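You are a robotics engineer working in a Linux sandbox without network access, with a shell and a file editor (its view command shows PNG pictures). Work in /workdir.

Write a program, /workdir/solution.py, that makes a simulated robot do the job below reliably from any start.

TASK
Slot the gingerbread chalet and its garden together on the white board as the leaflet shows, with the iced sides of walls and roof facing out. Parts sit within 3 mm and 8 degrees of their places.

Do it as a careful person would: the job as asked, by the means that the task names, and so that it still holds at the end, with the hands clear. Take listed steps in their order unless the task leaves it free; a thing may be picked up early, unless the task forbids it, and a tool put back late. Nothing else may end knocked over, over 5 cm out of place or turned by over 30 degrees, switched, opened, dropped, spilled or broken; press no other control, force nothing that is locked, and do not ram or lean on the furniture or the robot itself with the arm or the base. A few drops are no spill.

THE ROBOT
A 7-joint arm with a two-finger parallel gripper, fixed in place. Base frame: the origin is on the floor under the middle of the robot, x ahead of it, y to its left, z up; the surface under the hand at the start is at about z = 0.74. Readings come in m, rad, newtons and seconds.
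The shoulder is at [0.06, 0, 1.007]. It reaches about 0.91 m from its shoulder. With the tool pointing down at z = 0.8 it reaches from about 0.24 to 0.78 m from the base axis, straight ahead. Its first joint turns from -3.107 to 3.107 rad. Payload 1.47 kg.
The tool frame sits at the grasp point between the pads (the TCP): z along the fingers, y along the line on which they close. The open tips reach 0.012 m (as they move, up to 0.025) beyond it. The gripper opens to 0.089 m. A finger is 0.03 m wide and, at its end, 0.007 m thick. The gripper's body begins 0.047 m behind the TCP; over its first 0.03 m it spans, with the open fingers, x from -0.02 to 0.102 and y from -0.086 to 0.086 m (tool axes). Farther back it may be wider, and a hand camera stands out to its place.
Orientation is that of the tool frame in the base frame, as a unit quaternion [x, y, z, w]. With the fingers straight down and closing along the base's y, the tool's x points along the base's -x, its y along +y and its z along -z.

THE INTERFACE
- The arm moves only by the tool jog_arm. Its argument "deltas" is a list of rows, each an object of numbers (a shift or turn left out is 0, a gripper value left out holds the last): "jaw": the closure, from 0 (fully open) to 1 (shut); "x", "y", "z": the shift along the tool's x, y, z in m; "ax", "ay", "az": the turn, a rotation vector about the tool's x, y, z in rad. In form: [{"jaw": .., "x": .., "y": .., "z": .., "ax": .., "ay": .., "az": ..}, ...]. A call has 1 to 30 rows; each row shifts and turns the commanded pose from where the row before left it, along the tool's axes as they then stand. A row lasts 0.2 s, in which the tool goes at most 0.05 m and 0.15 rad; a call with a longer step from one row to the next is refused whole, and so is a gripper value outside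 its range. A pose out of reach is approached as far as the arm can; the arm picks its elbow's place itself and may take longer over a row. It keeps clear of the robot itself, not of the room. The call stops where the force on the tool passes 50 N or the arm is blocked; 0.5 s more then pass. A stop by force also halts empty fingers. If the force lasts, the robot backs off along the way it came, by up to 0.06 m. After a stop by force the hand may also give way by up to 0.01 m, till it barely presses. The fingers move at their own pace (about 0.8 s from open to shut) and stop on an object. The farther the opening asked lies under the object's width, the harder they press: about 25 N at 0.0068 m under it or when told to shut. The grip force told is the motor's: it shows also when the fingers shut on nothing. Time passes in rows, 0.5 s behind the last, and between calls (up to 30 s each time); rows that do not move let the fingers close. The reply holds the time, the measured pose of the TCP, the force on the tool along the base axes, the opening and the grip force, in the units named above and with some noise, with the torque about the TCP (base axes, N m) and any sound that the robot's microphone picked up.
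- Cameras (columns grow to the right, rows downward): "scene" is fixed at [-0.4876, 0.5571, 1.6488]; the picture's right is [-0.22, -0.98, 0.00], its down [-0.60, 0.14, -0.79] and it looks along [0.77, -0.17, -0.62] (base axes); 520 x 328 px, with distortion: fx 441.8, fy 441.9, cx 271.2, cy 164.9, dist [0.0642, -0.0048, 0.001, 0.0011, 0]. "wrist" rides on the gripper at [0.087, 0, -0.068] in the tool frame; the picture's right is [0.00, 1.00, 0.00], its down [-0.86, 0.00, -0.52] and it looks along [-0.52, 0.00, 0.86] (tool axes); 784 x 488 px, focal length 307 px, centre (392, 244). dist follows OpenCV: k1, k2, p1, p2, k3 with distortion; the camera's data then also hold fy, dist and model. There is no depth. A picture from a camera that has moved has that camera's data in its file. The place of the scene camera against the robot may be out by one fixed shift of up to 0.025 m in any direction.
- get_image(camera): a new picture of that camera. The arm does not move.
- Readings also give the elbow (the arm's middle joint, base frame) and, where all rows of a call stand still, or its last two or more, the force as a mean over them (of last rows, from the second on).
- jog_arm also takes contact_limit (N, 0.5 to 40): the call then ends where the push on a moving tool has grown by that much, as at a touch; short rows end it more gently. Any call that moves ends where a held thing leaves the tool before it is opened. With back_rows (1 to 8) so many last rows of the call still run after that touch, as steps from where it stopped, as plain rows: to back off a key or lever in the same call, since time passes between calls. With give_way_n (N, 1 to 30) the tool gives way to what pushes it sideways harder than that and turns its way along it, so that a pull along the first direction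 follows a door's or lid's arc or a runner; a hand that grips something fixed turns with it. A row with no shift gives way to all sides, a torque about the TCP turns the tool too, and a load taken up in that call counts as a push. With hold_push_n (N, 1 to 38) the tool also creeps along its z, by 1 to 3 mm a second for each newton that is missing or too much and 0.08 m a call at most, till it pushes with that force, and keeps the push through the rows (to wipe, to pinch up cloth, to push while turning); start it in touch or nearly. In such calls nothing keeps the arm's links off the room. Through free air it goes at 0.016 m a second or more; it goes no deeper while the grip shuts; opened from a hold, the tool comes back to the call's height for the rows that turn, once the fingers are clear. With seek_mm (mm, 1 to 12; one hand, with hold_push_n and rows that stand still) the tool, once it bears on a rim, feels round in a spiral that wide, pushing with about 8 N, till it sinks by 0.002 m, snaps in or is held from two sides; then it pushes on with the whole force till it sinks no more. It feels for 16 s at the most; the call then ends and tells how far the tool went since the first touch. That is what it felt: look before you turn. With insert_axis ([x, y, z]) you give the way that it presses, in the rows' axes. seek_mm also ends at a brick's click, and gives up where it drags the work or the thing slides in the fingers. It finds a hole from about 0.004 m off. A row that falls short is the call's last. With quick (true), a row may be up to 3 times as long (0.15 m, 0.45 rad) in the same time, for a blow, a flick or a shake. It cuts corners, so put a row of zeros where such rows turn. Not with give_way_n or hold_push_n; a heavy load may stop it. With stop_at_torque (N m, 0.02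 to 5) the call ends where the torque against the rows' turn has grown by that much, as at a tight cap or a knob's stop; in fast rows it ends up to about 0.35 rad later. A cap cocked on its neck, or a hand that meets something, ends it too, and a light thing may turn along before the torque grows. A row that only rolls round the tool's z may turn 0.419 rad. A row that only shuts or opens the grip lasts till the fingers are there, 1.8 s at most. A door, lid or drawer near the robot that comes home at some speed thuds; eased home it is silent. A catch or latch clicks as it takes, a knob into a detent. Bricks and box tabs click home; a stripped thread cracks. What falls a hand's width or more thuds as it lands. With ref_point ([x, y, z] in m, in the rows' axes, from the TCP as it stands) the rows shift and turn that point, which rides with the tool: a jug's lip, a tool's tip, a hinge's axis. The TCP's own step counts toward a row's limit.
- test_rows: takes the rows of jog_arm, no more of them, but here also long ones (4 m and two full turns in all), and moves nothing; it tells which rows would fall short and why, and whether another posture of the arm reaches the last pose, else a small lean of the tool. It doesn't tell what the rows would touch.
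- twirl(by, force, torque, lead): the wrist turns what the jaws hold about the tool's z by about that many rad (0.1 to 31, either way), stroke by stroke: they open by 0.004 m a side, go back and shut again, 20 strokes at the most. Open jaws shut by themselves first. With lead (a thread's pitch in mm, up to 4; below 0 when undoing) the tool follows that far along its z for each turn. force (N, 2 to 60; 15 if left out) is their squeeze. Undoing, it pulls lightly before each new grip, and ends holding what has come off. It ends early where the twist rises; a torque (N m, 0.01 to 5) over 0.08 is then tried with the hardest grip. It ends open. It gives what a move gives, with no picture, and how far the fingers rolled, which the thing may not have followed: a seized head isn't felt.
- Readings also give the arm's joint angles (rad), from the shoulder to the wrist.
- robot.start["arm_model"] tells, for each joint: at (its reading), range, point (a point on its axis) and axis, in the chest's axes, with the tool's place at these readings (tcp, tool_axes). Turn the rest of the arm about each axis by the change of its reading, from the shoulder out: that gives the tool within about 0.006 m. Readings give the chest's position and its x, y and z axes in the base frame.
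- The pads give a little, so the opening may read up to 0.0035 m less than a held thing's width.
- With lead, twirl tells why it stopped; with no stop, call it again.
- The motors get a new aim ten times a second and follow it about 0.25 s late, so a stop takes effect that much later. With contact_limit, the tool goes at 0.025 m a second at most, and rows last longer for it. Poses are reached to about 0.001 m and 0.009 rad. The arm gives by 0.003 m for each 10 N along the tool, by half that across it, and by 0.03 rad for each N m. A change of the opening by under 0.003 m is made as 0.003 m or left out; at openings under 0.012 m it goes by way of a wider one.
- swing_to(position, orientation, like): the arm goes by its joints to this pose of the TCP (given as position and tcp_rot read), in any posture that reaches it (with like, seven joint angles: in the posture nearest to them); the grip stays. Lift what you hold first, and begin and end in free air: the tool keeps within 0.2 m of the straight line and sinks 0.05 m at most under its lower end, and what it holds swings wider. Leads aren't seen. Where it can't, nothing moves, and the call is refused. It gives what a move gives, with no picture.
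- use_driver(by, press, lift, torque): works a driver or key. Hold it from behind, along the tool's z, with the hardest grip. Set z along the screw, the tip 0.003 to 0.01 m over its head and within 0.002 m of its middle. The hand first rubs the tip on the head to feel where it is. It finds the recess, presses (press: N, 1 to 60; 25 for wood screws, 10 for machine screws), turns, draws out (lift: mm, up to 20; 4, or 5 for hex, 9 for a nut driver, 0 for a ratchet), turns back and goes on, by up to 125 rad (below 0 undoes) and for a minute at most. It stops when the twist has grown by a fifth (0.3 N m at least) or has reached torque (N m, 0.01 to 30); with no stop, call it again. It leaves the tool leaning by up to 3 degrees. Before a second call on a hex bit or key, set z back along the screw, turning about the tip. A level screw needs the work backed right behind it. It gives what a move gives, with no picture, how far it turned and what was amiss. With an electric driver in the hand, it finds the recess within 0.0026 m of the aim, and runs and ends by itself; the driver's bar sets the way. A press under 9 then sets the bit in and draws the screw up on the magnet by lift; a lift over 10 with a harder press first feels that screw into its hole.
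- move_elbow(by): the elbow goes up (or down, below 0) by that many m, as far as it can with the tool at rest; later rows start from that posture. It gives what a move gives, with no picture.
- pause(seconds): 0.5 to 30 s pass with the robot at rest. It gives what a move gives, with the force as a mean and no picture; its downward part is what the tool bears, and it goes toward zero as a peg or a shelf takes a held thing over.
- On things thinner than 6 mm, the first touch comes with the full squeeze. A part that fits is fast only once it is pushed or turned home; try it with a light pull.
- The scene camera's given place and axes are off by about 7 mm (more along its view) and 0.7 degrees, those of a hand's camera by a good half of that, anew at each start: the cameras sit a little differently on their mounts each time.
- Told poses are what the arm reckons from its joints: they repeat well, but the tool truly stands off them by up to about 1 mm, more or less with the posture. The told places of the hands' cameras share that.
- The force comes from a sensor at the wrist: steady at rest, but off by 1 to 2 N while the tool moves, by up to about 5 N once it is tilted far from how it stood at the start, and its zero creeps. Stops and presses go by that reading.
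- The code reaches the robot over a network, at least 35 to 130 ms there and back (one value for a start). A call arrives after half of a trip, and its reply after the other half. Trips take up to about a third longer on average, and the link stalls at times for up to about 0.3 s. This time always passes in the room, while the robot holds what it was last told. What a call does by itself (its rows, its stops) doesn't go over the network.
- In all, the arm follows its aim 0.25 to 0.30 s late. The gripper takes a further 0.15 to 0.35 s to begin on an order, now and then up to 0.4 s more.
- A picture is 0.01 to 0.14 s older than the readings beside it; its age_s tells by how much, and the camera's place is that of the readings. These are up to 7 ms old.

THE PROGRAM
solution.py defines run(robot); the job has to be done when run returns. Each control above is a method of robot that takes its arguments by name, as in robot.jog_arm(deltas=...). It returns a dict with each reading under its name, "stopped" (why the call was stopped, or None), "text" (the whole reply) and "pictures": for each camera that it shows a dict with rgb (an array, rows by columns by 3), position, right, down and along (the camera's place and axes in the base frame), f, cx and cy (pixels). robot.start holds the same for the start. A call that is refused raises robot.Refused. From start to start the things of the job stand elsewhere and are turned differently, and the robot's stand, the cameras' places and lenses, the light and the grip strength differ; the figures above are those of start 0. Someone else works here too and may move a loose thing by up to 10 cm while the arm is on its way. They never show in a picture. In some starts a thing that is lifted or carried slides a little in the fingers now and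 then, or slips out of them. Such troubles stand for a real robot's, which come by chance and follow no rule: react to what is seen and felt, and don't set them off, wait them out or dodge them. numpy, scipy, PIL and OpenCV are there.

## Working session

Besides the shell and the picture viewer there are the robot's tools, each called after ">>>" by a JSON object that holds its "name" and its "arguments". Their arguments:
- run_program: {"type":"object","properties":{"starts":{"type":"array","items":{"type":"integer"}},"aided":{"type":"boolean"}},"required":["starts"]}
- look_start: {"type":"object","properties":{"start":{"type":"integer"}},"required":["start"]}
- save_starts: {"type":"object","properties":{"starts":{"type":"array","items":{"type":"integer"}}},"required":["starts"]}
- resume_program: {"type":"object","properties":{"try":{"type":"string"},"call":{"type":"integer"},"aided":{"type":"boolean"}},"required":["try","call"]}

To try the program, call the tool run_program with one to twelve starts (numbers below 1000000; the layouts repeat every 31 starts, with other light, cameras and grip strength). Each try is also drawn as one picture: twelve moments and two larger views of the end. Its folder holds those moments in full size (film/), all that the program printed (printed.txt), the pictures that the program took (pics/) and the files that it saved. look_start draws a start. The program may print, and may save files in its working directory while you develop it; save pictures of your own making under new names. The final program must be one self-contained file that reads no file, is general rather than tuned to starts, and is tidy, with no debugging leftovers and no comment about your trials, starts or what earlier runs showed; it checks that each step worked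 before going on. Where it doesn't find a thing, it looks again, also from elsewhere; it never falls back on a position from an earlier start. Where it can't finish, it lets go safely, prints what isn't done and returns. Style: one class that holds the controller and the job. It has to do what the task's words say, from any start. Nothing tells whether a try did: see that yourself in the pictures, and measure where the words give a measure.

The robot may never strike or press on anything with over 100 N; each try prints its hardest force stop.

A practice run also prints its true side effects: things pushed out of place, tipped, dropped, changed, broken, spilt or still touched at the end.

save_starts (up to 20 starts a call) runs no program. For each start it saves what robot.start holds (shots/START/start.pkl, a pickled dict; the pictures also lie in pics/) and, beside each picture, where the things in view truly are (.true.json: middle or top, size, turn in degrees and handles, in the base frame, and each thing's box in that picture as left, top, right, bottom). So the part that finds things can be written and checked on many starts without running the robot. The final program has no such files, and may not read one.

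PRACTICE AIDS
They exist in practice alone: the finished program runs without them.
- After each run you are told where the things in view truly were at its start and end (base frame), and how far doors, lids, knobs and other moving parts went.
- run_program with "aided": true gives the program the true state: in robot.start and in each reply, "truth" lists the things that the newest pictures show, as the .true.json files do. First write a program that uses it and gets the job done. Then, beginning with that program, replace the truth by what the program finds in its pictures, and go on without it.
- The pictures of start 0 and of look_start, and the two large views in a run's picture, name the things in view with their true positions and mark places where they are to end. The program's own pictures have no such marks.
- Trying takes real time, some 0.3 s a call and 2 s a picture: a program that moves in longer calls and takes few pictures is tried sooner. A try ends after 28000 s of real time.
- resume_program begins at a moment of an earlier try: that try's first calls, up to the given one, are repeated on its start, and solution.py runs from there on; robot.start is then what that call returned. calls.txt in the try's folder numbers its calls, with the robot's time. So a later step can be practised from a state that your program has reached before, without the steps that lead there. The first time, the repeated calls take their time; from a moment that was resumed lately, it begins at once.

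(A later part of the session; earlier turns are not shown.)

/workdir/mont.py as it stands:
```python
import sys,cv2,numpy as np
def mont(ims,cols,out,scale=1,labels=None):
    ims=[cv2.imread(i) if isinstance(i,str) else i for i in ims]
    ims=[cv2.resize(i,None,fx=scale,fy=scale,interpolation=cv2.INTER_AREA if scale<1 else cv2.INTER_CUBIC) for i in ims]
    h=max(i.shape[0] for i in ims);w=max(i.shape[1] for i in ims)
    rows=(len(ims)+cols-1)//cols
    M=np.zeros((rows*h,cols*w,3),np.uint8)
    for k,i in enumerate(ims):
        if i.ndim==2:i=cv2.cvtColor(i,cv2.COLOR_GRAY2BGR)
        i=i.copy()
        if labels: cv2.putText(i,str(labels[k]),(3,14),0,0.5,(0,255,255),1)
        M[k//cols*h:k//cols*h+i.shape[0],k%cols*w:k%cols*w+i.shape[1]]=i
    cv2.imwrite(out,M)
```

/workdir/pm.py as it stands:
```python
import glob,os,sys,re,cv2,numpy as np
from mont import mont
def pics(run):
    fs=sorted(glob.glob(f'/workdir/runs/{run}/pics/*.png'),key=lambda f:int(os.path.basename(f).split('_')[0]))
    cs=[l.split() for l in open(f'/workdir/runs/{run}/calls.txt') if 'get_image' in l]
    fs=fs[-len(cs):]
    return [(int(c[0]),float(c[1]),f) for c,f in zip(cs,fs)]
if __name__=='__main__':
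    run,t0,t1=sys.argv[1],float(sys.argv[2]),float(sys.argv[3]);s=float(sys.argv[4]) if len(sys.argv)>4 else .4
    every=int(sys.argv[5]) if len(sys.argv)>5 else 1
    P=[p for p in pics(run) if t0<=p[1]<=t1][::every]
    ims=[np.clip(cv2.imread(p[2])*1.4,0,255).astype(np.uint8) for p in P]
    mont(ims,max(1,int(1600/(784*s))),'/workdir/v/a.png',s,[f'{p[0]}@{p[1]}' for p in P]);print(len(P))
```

View /workdir/runs/058_start400/film.png

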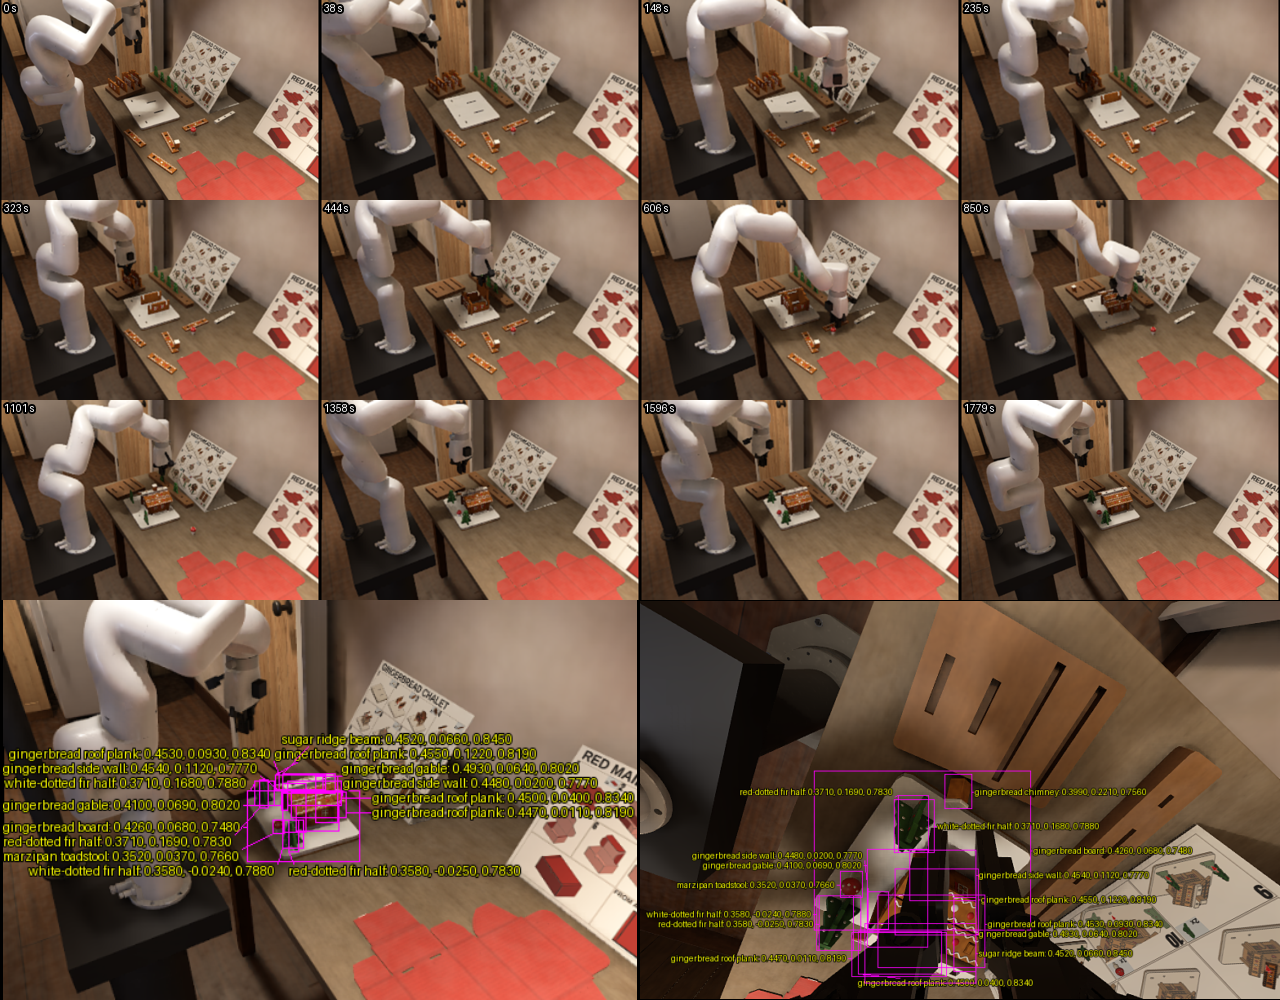

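```bash
cd /workdir && python3 pm.py 058_start400 1040 1420 0.33
```

```text
32
```

View /workdir/v/a.png

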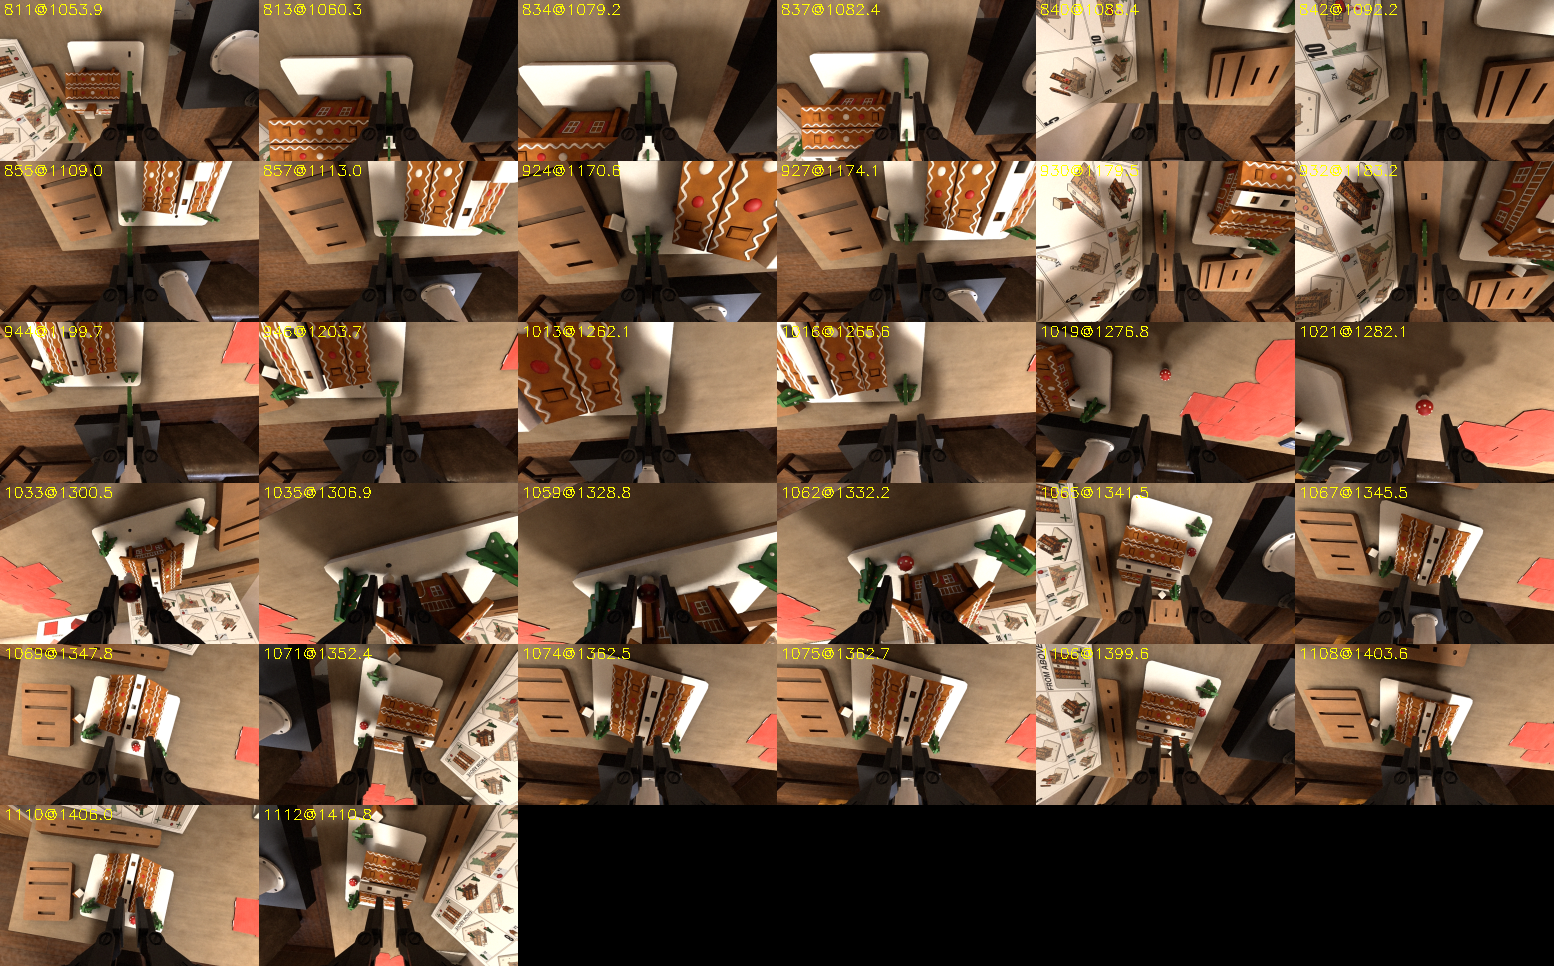

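```bash
cd /workdir && cat t46.py; cat t38.py | head -30; python3 pm.py 058_start400 1411 1800 0.25; awk '$2>1411' runs/058_start400/calls.txt | awk '{print $4}' | sort | uniq -c
```

```text
from t38 import *
from t44 import feats
BOARD={200:(.443,.076,-89),201:(.298,.338,-146),202:(.415,.302,-143),203:(.329,.428,-45),204:(.325,.299,-52),205:(.23,.402,-42),206:(.334,.341,-43),207:(.386,-.081,-99),208:(.423,.063,-89),209:(.461,.373,-46),210:(.377,.357,-46),211:(.287,.383,140)}
def picture(f):
    cam,d=told(f);d['rgb']=cv2.imread(f)[...,::-1].copy();return cam,d
def rebuild(n,run='036'):
    P=[p for p in pics(f'{run}_start{n}') if 'wrist' in p[2]]
    x,y,a=BOARD[n];B=thing_of('board',pose([x,y,.756],rot(0,0,np.radians(a))))
    me=ChaletBuilder.__new__(ChaletBuilder);me.board=B;me.things=[B];me.mount_error=np.eye(4);me.log=lambda *a:None;me.versus=lambda t:''
    def view(p,opening=.012):
        cam,d=picture(p[2]);v=make_view(d,cam@me.mount_error,cam@inv(mount),opening);v.tool=cam@inv(mount)
        return v
    V=[view(p) for p in P[:8]];me.white=white_of(V[0]);me.calibrate(V)
    me.view=lambda p,opening=.012:read_colours(view(p,opening),me.white);me.P=P
    return me
if __name__=='__main__':
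  for n in range(200,211):
    me=rebuild(n)
    for name,kind,seats in STEPS:
        for s in seats: me.things.append(thing_of(kind,me.board.pose@s,me.board,s))
    V=[me.view(p) for p in me.P[-4:]];me.close_views=lambda p:V
    bad=me.inspect();c=[t for t in me.things if t.kind=='chimney'][0]
    print(n,[t.kind for t in bad],'share',round(colour_share(c,V,without(me.things,[c])),2),'support',' '.join('%.2f'%feats(t.kind,t.pose,V,without(me.things,[t]))['support'] for t in me.things[5:]),flush=True)
from dev import *
import json
from pm import pics
def told(f):
    d=json.load(open(f[:-4]+'.json'));return ChaletBuilder.told_camera(d),d
s0=pickle.load(open('/workdir/shots/0/start.pkl','rb'))
mount=inv(pose(s0['position'],Rotation.from_quat(s0['tcp_rot']).as_matrix()))@ChaletBuilder.told_camera(s0['pictures']['wrist'])
if __name__=='__main__':
  for c,t,f in pics('036_start206'):
    if 1080<t<1135:
        M=told(f)[0]@inv(mount)
        print(c,t,M[:3,3].round(3),'z',M[:3,2].round(2),'chimney top in tool',(apply(inv(M),[0.351,0.360,0.880])*1000).round())
  P=[p for p in pics('036_start206') if p[0] in(934,937,950,952)]
  ims=[cv2.imread(p[2]) for p in P]
  mont([ims[0][150:370,280:500],ims[1][260:480,100:320],ims[2][230:450,390:610],ims[3][268:488,564:784]],4,'/workdir/v/a.png',1.8)
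36
     36 get_image
     50 jog_arm
      6 pause
```

View /workdir/v/a.png

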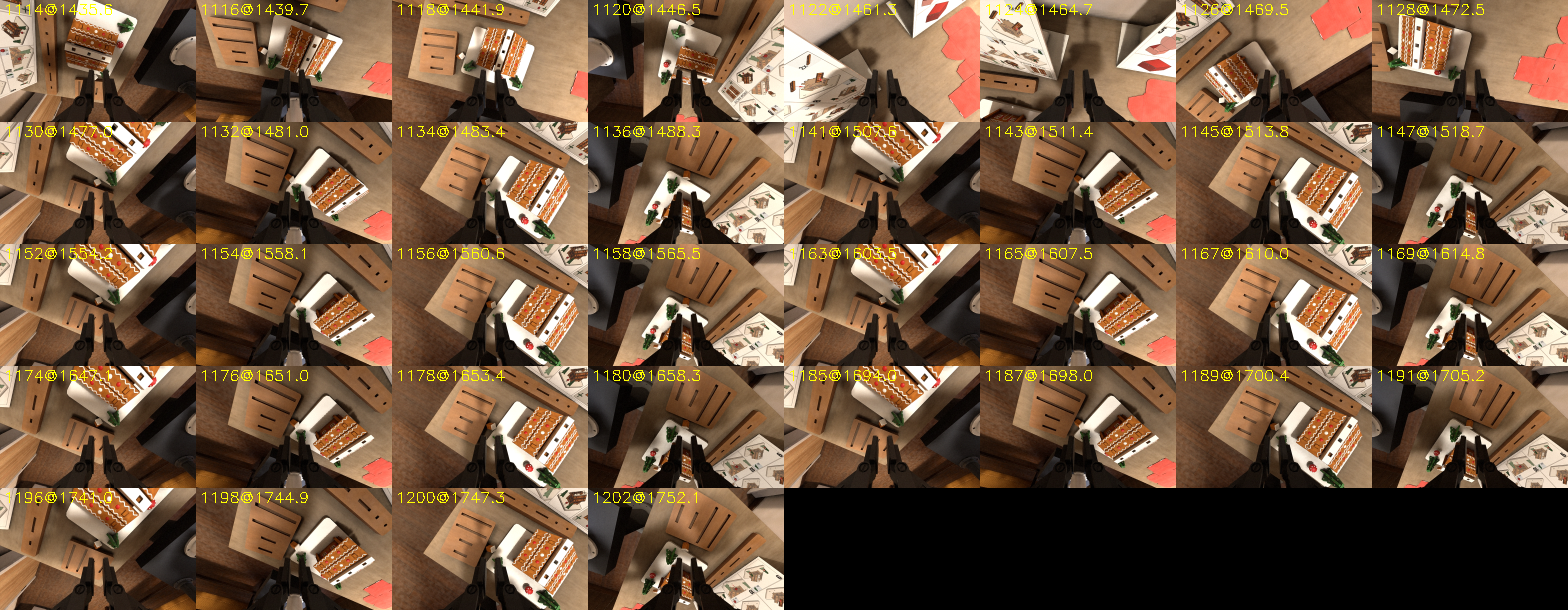

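```bash
cd /workdir && md5sum solution.py final_058.py && wc solution.py src/*.py && ls && cat t69.py && cat t46.py
```

```text
9f80c8e3f8a32bdc215bdee100f3ef35  solution.py
9f80c8e3f8a32bdc215bdee100f3ef35  final_058.py
  2253  15218 116726 solution.py
   279   1896  12898 src/00_geom.py
   326   2197  17515 src/05_vision.py
   291   2433  15831 src/07_kit.py
   115    952   6809 src/08_fallen.py
   288   1642  13392 src/10_motion.py
   348   2466  20545 src/20_look.py
   205   1616  12638 src/30_plan.py
   448   2473  21803 src/40_job.py
  4553  30893 238157 total
B1.npy
asides.py
base.py
build.sh
c316.pkl
cal0.py
cases.pkl
dev.py
dr.sh
drops.py
e1.py
e10.py
e11.py
e12.py
e13.py
e14.py
e15.py
e16.py
e17.py
e18.py
e19.py
e2.py
e20.py
e21.py
e22.py
e23.py
e24.py
e25.py
e26.py
e3.py
e4.py
e5.py
e6.py
e7.py
e8.py
e9.py
ed.py
exp.sh
final_043.py
final_051.py
final_058.py
firseqs.pkl
grips.pkl
jt.py
lg.sh
m2.py
m3.py
m4.py
meas.py
mk.sh
mont.py
mv.py
o1.txt
o2.txt
old_fingering.txt
old_grip.txt
p1.py
p2.py
p3.py
pics
pm.py
resume.sh
runs
s1.pkl
s2.pkl
seqs.pkl
seqs2.pkl
shots
slides.py
solution.py
src
src_ctx10a
src_ctx10b
src_ctx12a
src_ctx13a
src_ctx14a
src_ctx15_before
src_ctx15a
src_ctx3
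src_ctx5
src_ctx7a
src_ctx8a
src_ctx8b
start0
t0.py
t1.py
t10.py
t11.py
t12.py
t13.py
t14.py
t15.py
t16.py
t17.py
t18.py
t19.py
t2.py
t20.py
t21.py
t22.py
t23.py
t24.py
t25.py
t26.py
t27.py
t28.py
t29.py
t3.py
t30.py
t31.py
t32.py
t33.py
t34.py
t35.py
t36.py
t37.py
t38.py
t39.py
t4.py
t40.py
t41.py
t42.py
t43.py
t44.py
t45.py
t46.py
t47.py
t48.py
t49.py
t5.py
t50.py
t51.py
t52.py
t53.py
t54.py
t55.py
t56.py
t57.py
t58.py
t59.py
t6.py
t60.py
t61.py
t62.py
t63.py
t64.py
t65.py
t66.py
t67.py
t68.py
t69.py
t7.py
t70.py
t71.py
t72.py
t73.py
t74.py
t75.py
t76.py
t77.py
t78.py
t79.py
t8.py
t80.py
t81.py
t82.py
t83.py
t84.py
t84b.py
t85.py
t86.py
t87.py
t9.py
tab.py
v
vis0.py
x1.npy
exec(open('/workdir/dev.py').read())
E={322:"376 241 135|w326 256 777 -135|g388 253 802 135|g329 194 802 -45|p319 262 819 135|p398 184 819 135|p339 242 834 -45|p378 204 834 135|b359 224 845 135|r489 216 783 -45|h489 215 788 45|r352 353 783 -45|h352 353 788 -135|c359 225 862 -45|t402 317 766 0",
323:"337 373 -43|w321 423 777 -133|g325 361 802 -43|w388 360 777 47|g383 422 802 137|p313 429 819 137|p374 373 834 -43|p334 410 834 -43|p395 354 819 -43|b355 392 845 -43|r365 261 783 -43|h224 395 788 -134|r224 395 783 -43|h365 261 788 47|c355 392 862 47|t314 296 766 0",
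324:"443 76 -89|w467 123 777 -179|g426 76 802 -89|w469 31 777 1|g510 78 802 91|p469 50 834 91|p468 133 819 91|p470 21 819 -89|p468 104 834 91|b469 77 845 -89|r378 172 783 91|h378 171 788 -179|r383 -23 783 91|h383 -22 788 -179|c469 76 862 -178|t371 38 766 0",
325:"298 339 -146|w350 344 777 124|g288 354 802 -146|w274 293 777 -56|g335 284 802 34|p334 333 834 -146|p289 304 834 -146|p358 350 819 -146|p266 288 819 -146|b312 319 845 -146|r183 336 783 -146|h343 444 788 -56|r343 444 783 -146|h183 336 788 -56|c312 320 862 34|t228 378 766 0",
326:"415 302 -143|w466 309 777 127|g455 248 802 37|w392 254 777 -53|g404 315 802 -143|p451 298 834 37|p474 314 819 -143|p408 266 834 37|p385 248 819 -143|b429 281 845 -143|r300 293 783 -143|h300 293 788 -53|r455 410 783 -143|h456 410 788 -53|c429 281 862 -143|t342 338 766 0",
327:"329 428 -45|w315 478 777 -135|g318 416 802 -45|w380 413 777 45|g377 475 802 135|p328 465 834 -45|p387 406 819 -45|p367 427 834 -45|p308 485 819 135|b348 446 845 135|r354 315 783 -45|h353 315 788 -135|r216 453 783 -45|h216 453 788 -135|c348 446 862 -45|t303 351 766 0",
328:"325 299 -52|w316 351 777 -142|g311 289 802 -52|w373 278 777 38|g378 341 802 128|p328 337 834 -52|p310 359 819 128|p379 271 819 128|p361 294 834 -52|b345 316 845 -52|r335 184 783 -52|h216 338 788 -142|r217 337 783 -52|h335 184 788 38|c345 316 862 38|t290 226 766 0",
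329:"230 402 -42|w212 451 777 -132|g218 389 802 -42|w281 390 777 48|g274 452 802 138|p266 403 834 -42|p287 383 819 138|p204 457 819 138|p226 439 834 138|b246 420 845 -42|r261 290 783 -42|h116 420 788 -132|r116 420 783 -42|h261 290 788 -132|c246 420 862 -42|t208 324 766 0",
330:"334 342 -43|w318 391 777 -133|g323 329 802 -43|w385 328 777 47|g380 390 802 137|p371 342 834 -43|p311 397 819 -43|p392 322 819 137|p332 378 834 -43|b352 360 845 -43|r362 230 783 -43|h221 363 788 -134|r221 363 783 -43|h363 230 788 46|c352 360 862 137|t311 265 766 0",
331:"386 -80 -99|w404 -130 777 -9|g369 -78 802 -99|w418 -39 777 171|g452 -91 802 81|p407 -111 834 81|p415 -58 834 -99|p403 -139 819 -99|p419 -29 819 81|b412 -84 845 81|r340 25 783 81|h340 25 788 171|r310 -166 783 81|h310 -166 788 -9|c412 -84 862 -9|t310 -105 766 0",
332:"423 63 -89|w447 110 777 -178|g406 63 802 -89|w449 18 777 2|g490 65 802 91|p449 9 819 -89|p448 37 834 -89|p446 120 819 91|p447 91 834 -89|b448 64 845 91|r362 -35 783 -89|h358 158 788 -179|r358 159 783 -89|h362 -35 788 -179|c448 64 862 1|t351 26 766 0",
333:"461 373 -46|w511 358 777 44|g509 420 802 134|w447 424 777 -136|g448 362 802 -46|p498 372 834 134|p460 411 834 134|p517 351 819 134|p440 431 819 134|b479 391 845 134|r483 260 783 -46|h483 259 788 -136|r349 399 783 -46|h349 399 788 -136|c480 391 862 -46|t434 297 766 0"}
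K=dict(w='wall',g='gable',p='plank',b='beam',r='red_fir',h='white_fir',c='chimney',t='toadstool');SY=dict(w=360,g=360,p=180,b=180,r=180,h=180,c=90,t=1)
def check(E):
  for n,s in E.items():
    s=s.split('|');x,y,a=map(float,s[0].split());B=pose([x*MM,y*MM,.756],rot(0,0,np.radians(a)));out=[]
    for e in s[1:]:
        k=K[e[0]];*c,yaw=map(float,e[1:].split());yaw+=90*(k in LONG)
        d,M=min(((norm(apply(B@m,SHAPES[k].middle)*1000-c),B@m) for _,kk,ms in STEPS if kk==k for m in ms),key=lambda z:z[0])
        t=(yaw-np.degrees(np.arctan2(M[1,0],M[0,0]))+SY[e[0]]/2)%SY[e[0]]-SY[e[0]]/2;out.append((round(d,1),round(abs(t)),k))
    print(n,len(out),'parts; worst mm',float(max(out)[0]),"deg",max(o[1] for o in out))
if __name__=='__main__': check(E)
from t38 import *
from t44 import feats
BOARD={200:(.443,.076,-89),201:(.298,.338,-146),202:(.415,.302,-143),203:(.329,.428,-45),204:(.325,.299,-52),205:(.23,.402,-42),206:(.334,.341,-43),207:(.386,-.081,-99),208:(.423,.063,-89),209:(.461,.373,-46),210:(.377,.357,-46),211:(.287,.383,140)}
def picture(f):
    cam,d=told(f);d['rgb']=cv2.imread(f)[...,::-1].copy();return cam,d
def rebuild(n,run='036'):
    P=[p for p in pics(f'{run}_start{n}') if 'wrist' in p[2]]
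    x,y,a=BOARD[n];B=thing_of('board',pose([x,y,.756],rot(0,0,np.radians(a))))
    me=ChaletBuilder.__new__(ChaletBuilder);me.board=B;me.things=[B];me.mount_error=np.eye(4);me.log=lambda *a:None;me.versus=lambda t:''
    def view(p,opening=.012):
        cam,d=picture(p[2]);v=make_view(d,cam@me.mount_error,cam@inv(mount),opening);v.tool=cam@inv(mount)
        return v
    V=[view(p) for p in P[:8]];me.white=white_of(V[0]);me.calibrate(V)
    me.view=lambda p,opening=.012:read_colours(view(p,opening),me.white);me.P=P
    return me
if __name__=='__main__':
  for n in range(200,211):
    me=rebuild(n)
    for name,kind,seats in STEPS:
        for s in seats: me.things.append(thing_of(kind,me.board.pose@s,me.board,s))
    V=[me.view(p) for p in me.P[-4:]];me.close_views=lambda p:V
    bad=me.inspect();c=[t for t in me.things if t.kind=='chimney'][0]
    print(n,[t.kind for t in bad],'share',round(colour_share(c,V,without(me.things,[c])),2),'support',' '.join('%.2f'%feats(t.kind,t.pose,V,without(me.things,[t]))['support'] for t in me.things[5:]),flush=True)
```

```bash
cd /workdir; ls -d tries/* 2>/dev/null | tail -20; ls -d runs/* 2>/dev/null | tail -20
```

```text
runs/055_start371
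runs/056_start360
runs/056_start365
runs/057_start212
runs/057_start335
runs/057_start364
runs/057_start366
runs/058_start391
runs/058_start392
runs/058_start393
runs/058_start394
runs/058_start395
runs/058_start396
runs/058_start397
runs/058_start398
runs/058_start399
runs/058_start400
runs/058_start401
runs/058_start402
runs/x335
```

```bash
cd /workdir && ls runs/058_start391 runs/058_start391/film | head -60; cat runs/058_start391/printed.txt | tail -20; ls runs | grep -v _start | head; grep -rl "true" runs/058_start391 --include=*.txt --include=*.json | head
```

```text
runs/058_start391:
calls.txt
film
film.png
pics
printed.txt
solution.py

runs/058_start391/film:
00_0s.png
01_80s.png
02_165s.png
03_231s.png
04_358s.png
05_545s.png
06_854s.png
07_1156s.png
08_1424s.png
09_1662s.png
10_2042s.png
11_2473s.png
the plank is not where it was
the red_fir slipped out of the fingers
the red_fir slipped out of the fingers
the white_fir slipped out of the fingers
done
x335
```

```bash
cd /workdir && cat src/30_plan.py
```

```text
    # ------------------------------------------------------------------ planning

    def outline_with(self, extra):
        """The outline, seen from above, round the things, the places where planks lay and some extra points."""
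        points = np.vstack([cloud(self.things)[::5], *extra] + [spot[:3, 3] for spot in self.vacant])
        return cv2.convexHull(points[:, :2].astype(np.float32))

    def clear_area(self):
        """The area between the robot and the things, where nothing unknown stands."""
        return self.outline_with([SHOULDER])

    def crowding(self, M, opening, points, axis, least):
        """A cost for the hand's nearness to the points as it comes along the axis; infinite if it won't fit."""
        low = hand_corners(M, opening)[:, 2] - self.table
        if low.min() < 0.5 * MM or low[16:].min() < 4 * MM:
            return np.inf
        gap = 1.0
        for back in [0 * axis, 0.015 * axis, 0.04 * axis] + [SLANT * axis + 0.03 * UP] * int(axis[2] < 0.95):
            gap = min(gap, clearance(shifted(M, back), opening, points))
            if gap < least:
                return np.inf
        return (max(0.0, 4 * MM - gap) / (2 * MM)) ** 2

    def comes_free(self, part, axis):
        """Whether nothing hangs over a part in this direction; straight up, only other parts can."""
        points, normals = np.moveaxis(part.shape.faces, 1, 0)
        points = apply(part.pose, spread_out(points[normals @ part.pose[:3, :3].T @ axis > 0.2], 60)) + 6 * MM * axis
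        others = [t for t in without(self.things, [part]) if t.kind in HANDLING or axis[2] < 0.999]
        return unhidden(middle(part) + axis, points, others).all()

    def takes(self, part, options):
        """Those of the grips that have room to take the part and to draw it out, roughly the best first."""
        area, around = self.clear_area(), cloud(self.things)
        around = around[norm(around - middle(part)) < 0.18]
        straight = [upward(part)] * int(upward(part)[2] > 0.6 and self.comes_free(part, upward(part)))
        options = [(cost + strain(M) + trespass(M, area) + repetition(M, self.blocked), M, width)
                   for cost, M, width in options]
        options = [option for option in options if option[0] < np.inf]
        for cost, M, width in sorted(options, key=lambda option: option[0]):
            backward = M[2, 2] > -0.9 if part.kind in SMALL else upward(part)[2] < 0.95
            for axis in straight + [-M[:3, 2]] * int(backward):
                crowding = self.crowding(M, width + 2 * ROOM, around, axis, MM)
                if crowding < np.inf and self.comes_free(part, axis):
                    grip = inv(M) @ part.pose
                    yield Record(part=part, cost=cost, crowding=crowding, grip=grip, width=width, axis=axis)
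                    break

    def best_takes(self, part, options):
        return sorted(itertools.islice(self.takes(part, options), 12), key=lambda take: take.cost + take.crowding)

    def plan(self, part, base, seats):
        """The best way to take the part to one of the seats of the board or rack, or None."""
        way, area, scene = HANDLING[part.kind], self.clear_area(), cloud(without(self.things, [part]))
        turns = [np.eye(3)] if part.kind in ICED else spins(part.kind)[::2 if part.kind == "toadstool" else 1]
        ends = []
        for place in seats:
            frame = base.pose @ place
            near = scene[(norm(scene - frame[:3, 3]) < 0.2) & (scene[:, 2] > frame[2, 3] - 0.04)]
            ends += [(place, pose(R=turn), frame, near) for turn in turns]
        best, least_rest = Record(cost=np.inf), 0.0
        for take in self.takes(part, () if part.face_down else grips(part)):
            if take.cost + least_rest >= best.cost:
                break
            puts = [frame @ turn @ inv(take.grip) for _, turn, frame, _ in ends]
            doubts = [6 if base is self.board else 2 * abs(put[:3, 1] @ base.pose[:3, 0]) for put in puts]
            totals = [take.cost + take.crowding + strain(put) + trespass(put, area) + steep(take) * doubt
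                      for put, doubt in zip(puts, doubts)]
            for k in np.argsort(totals):
                place, turn, frame, near = ends[k]
                if totals[k] + least_rest >= best.cost:
                    break
                for short in np.arange(0, way.short + MM / 2, MM):
                    rest = self.crowding(shifted(puts[k], frame[:3, 2] * short), take.width + 2 * ROOM, near,
                                         frame[:3, 2], 0.4 * MM)
                    if rest < np.inf:
                        rest = min(rest, 1.5) + 2.5 * short / way.entry
                        if totals[k] + rest < best.cost:
                            least_rest = 0.8 * rest if way.short else 0.0
                            best = Record(cost=totals[k] + rest, take=take, base=base, seat=place, turn=turn,
                                          short=short)
                        break
        return best if best.cost < np.inf else None

    def plan_parking(self, part):
        """The best way to stand a loose part in a free slot of a rack, or None."""
        return cheapest(self.plan(part, rack, slots) for rack, slots in self.free_slots(part.kind)
                        if slots and part.base is None)

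    def plan_onward(self, part):
        """The best way to take a part to its seat, or else to a rack, out of which it comes more easily."""
        direct = self.plan(part, self.board, self.open_seats(part.kind))
        parking = self.plan_parking(part) if direct is None or direct.cost > 7.5 else None
        if parking:
            parking.cost += 4
        return cheapest([direct, parking])

    def prospect(self, part):
        """A cost for getting on with a loose part from where it is, straight away or else by lifting it out."""
        if part.face_down:
            ways = [take.cost + take.crowding for take in self.takes(part, turning_grips(part))]
        else:
            ways = [plan.cost for plan in [self.plan_onward(part)] if plan]
        if ways:
            return min(ways)
        return next((25 + take.cost + take.crowding for take in self.takes(part, rough_grips(part))), np.inf)

    def spots(self, part):
        """Level frames on which a part may be laid: where planks lay before, or on the emptied rack of the walls."""
        racks = [t.pose for t in self.things if t.kind == "wall_rack" and len(self.group(t)) == 1 and part.kind in LONG]
        return [frame @ pose(R=rot(0, 0, k * PI / 4)) for frame in self.vacant + racks for k in range(8)]

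    def room_to_lay(self, part, M, path, width):
        """A cost for laying the part at this pose with the hand on this path; infinite if there is no room."""
        laid, points, area = thing_of(part.kind, M), cloud(without(self.things, [part])), self.clear_area()
        points = points[norm(points - M[:3, 3]) < 0.25]
        cost = max(strain(put) + trespass(put, area) for put in path)
        beside = points[points[:, 2] > cloud([laid])[:, 2].min() + 2 * MM]
        if cost == np.inf or outline_gap(laid, beside) < (0.03 if part.kind in SMALL else 0.01):
            return np.inf
        return cost + max(self.crowding(put, width + 2 * ROOM, points, UP, 0.5 * MM) for put in path)

    def plan_stopover(self, part, anyway):
        """A take, and a pose on a free spot from which the part goes on more easily; None if there is none."""
        start, onward = part.pose, None if anyway else self.plan_onward(part)
        best = (onward.cost - 2 if onward else np.inf, None)
        for take in self.best_takes(part, rough_grips(part))[:1 if onward else None]:
            loosed, laid = laying(take)
            for spot in self.spots(part):
                part.pose = spot @ laid
                cost = self.room_to_lay(part, spot @ loosed, [spot @ loosed @ inv(take.grip)], take.width)
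                if cost < best[0]:
                    best = min(best, (cost + self.prospect(part), (take, spot @ loosed)), key=lambda option: option[0])
            part.pose = start
            if best[1]:
                return best[1]

    def plan_turnover(self, plank):
        """A take, a spot and the hand's path over it for turning a plank face up; None if there is none."""
        for take in self.best_takes(plank, turning_grips(plank)):
            cost, spot = min(((self.room_to_lay(plank, spot, turning_path(spot), take.width), spot)
                              for spot in self.spots(plank)), key=lambda option: option[0], default=(np.inf, None))
            if cost < np.inf:
                return take, spot

    def small_ones_by(self, part, gap):
        """The loose small parts that stand on the part or within the gap of it."""
        return [t for t in without(self.things, [part])
                if t.kind in SMALL and t.base is None and outline_gap(part, cloud([t])) < gap]

    def neighbours(self, part):
        """The firs and loose small parts that may be in the way of taking a part, the nearest first."""
        firs = [t for t in without(self.things, [part]) if t.kind in FIRS and t.base is not self.board]
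        gaps = [(outline_gap(part, cloud([t])), t) for t in firs + self.small_ones_by(part, 0.05)]
        return [t for gap, t in sorted(gaps, key=lambda entry: entry[0]) if gap < 0.05]

    def fingering(self, part, shift):
        """A pose, leaning as little as may be, in which the closed tips bear on a lying part.

        An edge on its middle slides it over the table; to get it off anything else, a corner hooks into a hole."""
        skin, points, options = cloud([part]), cloud(without(self.things, [part])), []
        points = points[norm(points - middle(part)) < 0.36]
        yaw = np.arctan2(part.pose[1, 0] - part.pose[0, 1], part.pose[0, 0] + part.pose[1, 1])
        holes = HOLES.get(part.kind, []) * int(part.pose[2, 2] > 0.7 and part.pose[2, 3] > self.table + 3 * MM)
        leans = np.radians(np.arange(15 if holes else 10, 55, 5))
        for along, pitch in list(itertools.product(holes, (0.3, -0.3))) or [(0.0, 0.0)]:
            spot = middle(part) + along * MM * part.pose[:3, 0]
            spot[2] = skin[norm(level(skin - spot)) < 9 * MM, 2].max()
            for turn, lean in itertools.product(np.arange(8) * PI / 4, np.r_[leans, -leans]):
                R = downward(yaw + turn) @ rot(lean, 0, 0) @ rot(0, pitch, 0)
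                tips = hand_corners(pose(R=R), 0.0)[:16]
                M = pose(spot - tips[tips[:, 2] < tips[:, 2].min() + MM].mean(0), R)
                options.append((abs(lean) + 1.5 * abs(np.sin(turn)) + strain(shifted(M, UP * 0.02)), M))
        best = (np.inf, None)
        for cost, M in sorted(options, key=lambda option: option[0]):
            for share, axis in ((0, -M[:3, 2]), (0.5, -M[:3, 2]), (1, UP)):
                if cost < best[0]:
                    cost += self.crowding(shifted(M, share * shift), 0.0, points, axis, 2 * MM)
            best = min(best, (cost, M), key=lambda option: option[0])
        return best[1]

    def plan_drag(self, part):
        """A shift over free ground, among the other things, that makes a lying part easier to take; or None."""
        start, points, heights = part.pose, cloud(without(self.things, [part])), cloud([part])[:, 2]
        if heights.max() > self.table + 0.045 or np.ptp(heights) > 0.028:
            return None
        points = points[(points[:, 2] > heights.min() + 2 * MM) & (points[:, 2] < heights.max() + 4 * MM)]
        inward, best = unit(level(SHOULDER - middle(part))), (self.prospect(part) - 1, None)
        least, ground, flat = min(outline_gap(part, points), 0.008), self.outline_with([]), start
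        if part.kind in LONG and 0.7 < start[2, 2] < 0.995:
            flat = shifted(resting(part.kind, rot(0, 0, np.arctan2(start[1, 0], start[0, 0]))).pose,
                           np.r_[middle(part)[:2], self.table])
        for angle in sorted(np.arange(-7, 9) * PI / 8, key=abs):
            for steps in range(1, 13):
                shift = 0.01 * steps * rot(0, 0, angle) @ inward
                part.pose = shifted(start, shift)
                if outline_gap(part, points) < least - MM or beyond(ground, middle(part)) > 0 or 0.15 * steps > best[0]:
                    break
                part.pose = shifted(flat, shift)
                cost = self.prospect(part) + 0.15 * steps if steps % 2 == 0 else np.inf
                part.pose = start
                if cost < best[0] and self.fingering(part, shift) is not None:
                    best = (cost, shift)
        part.pose = start
        return best[1]
```

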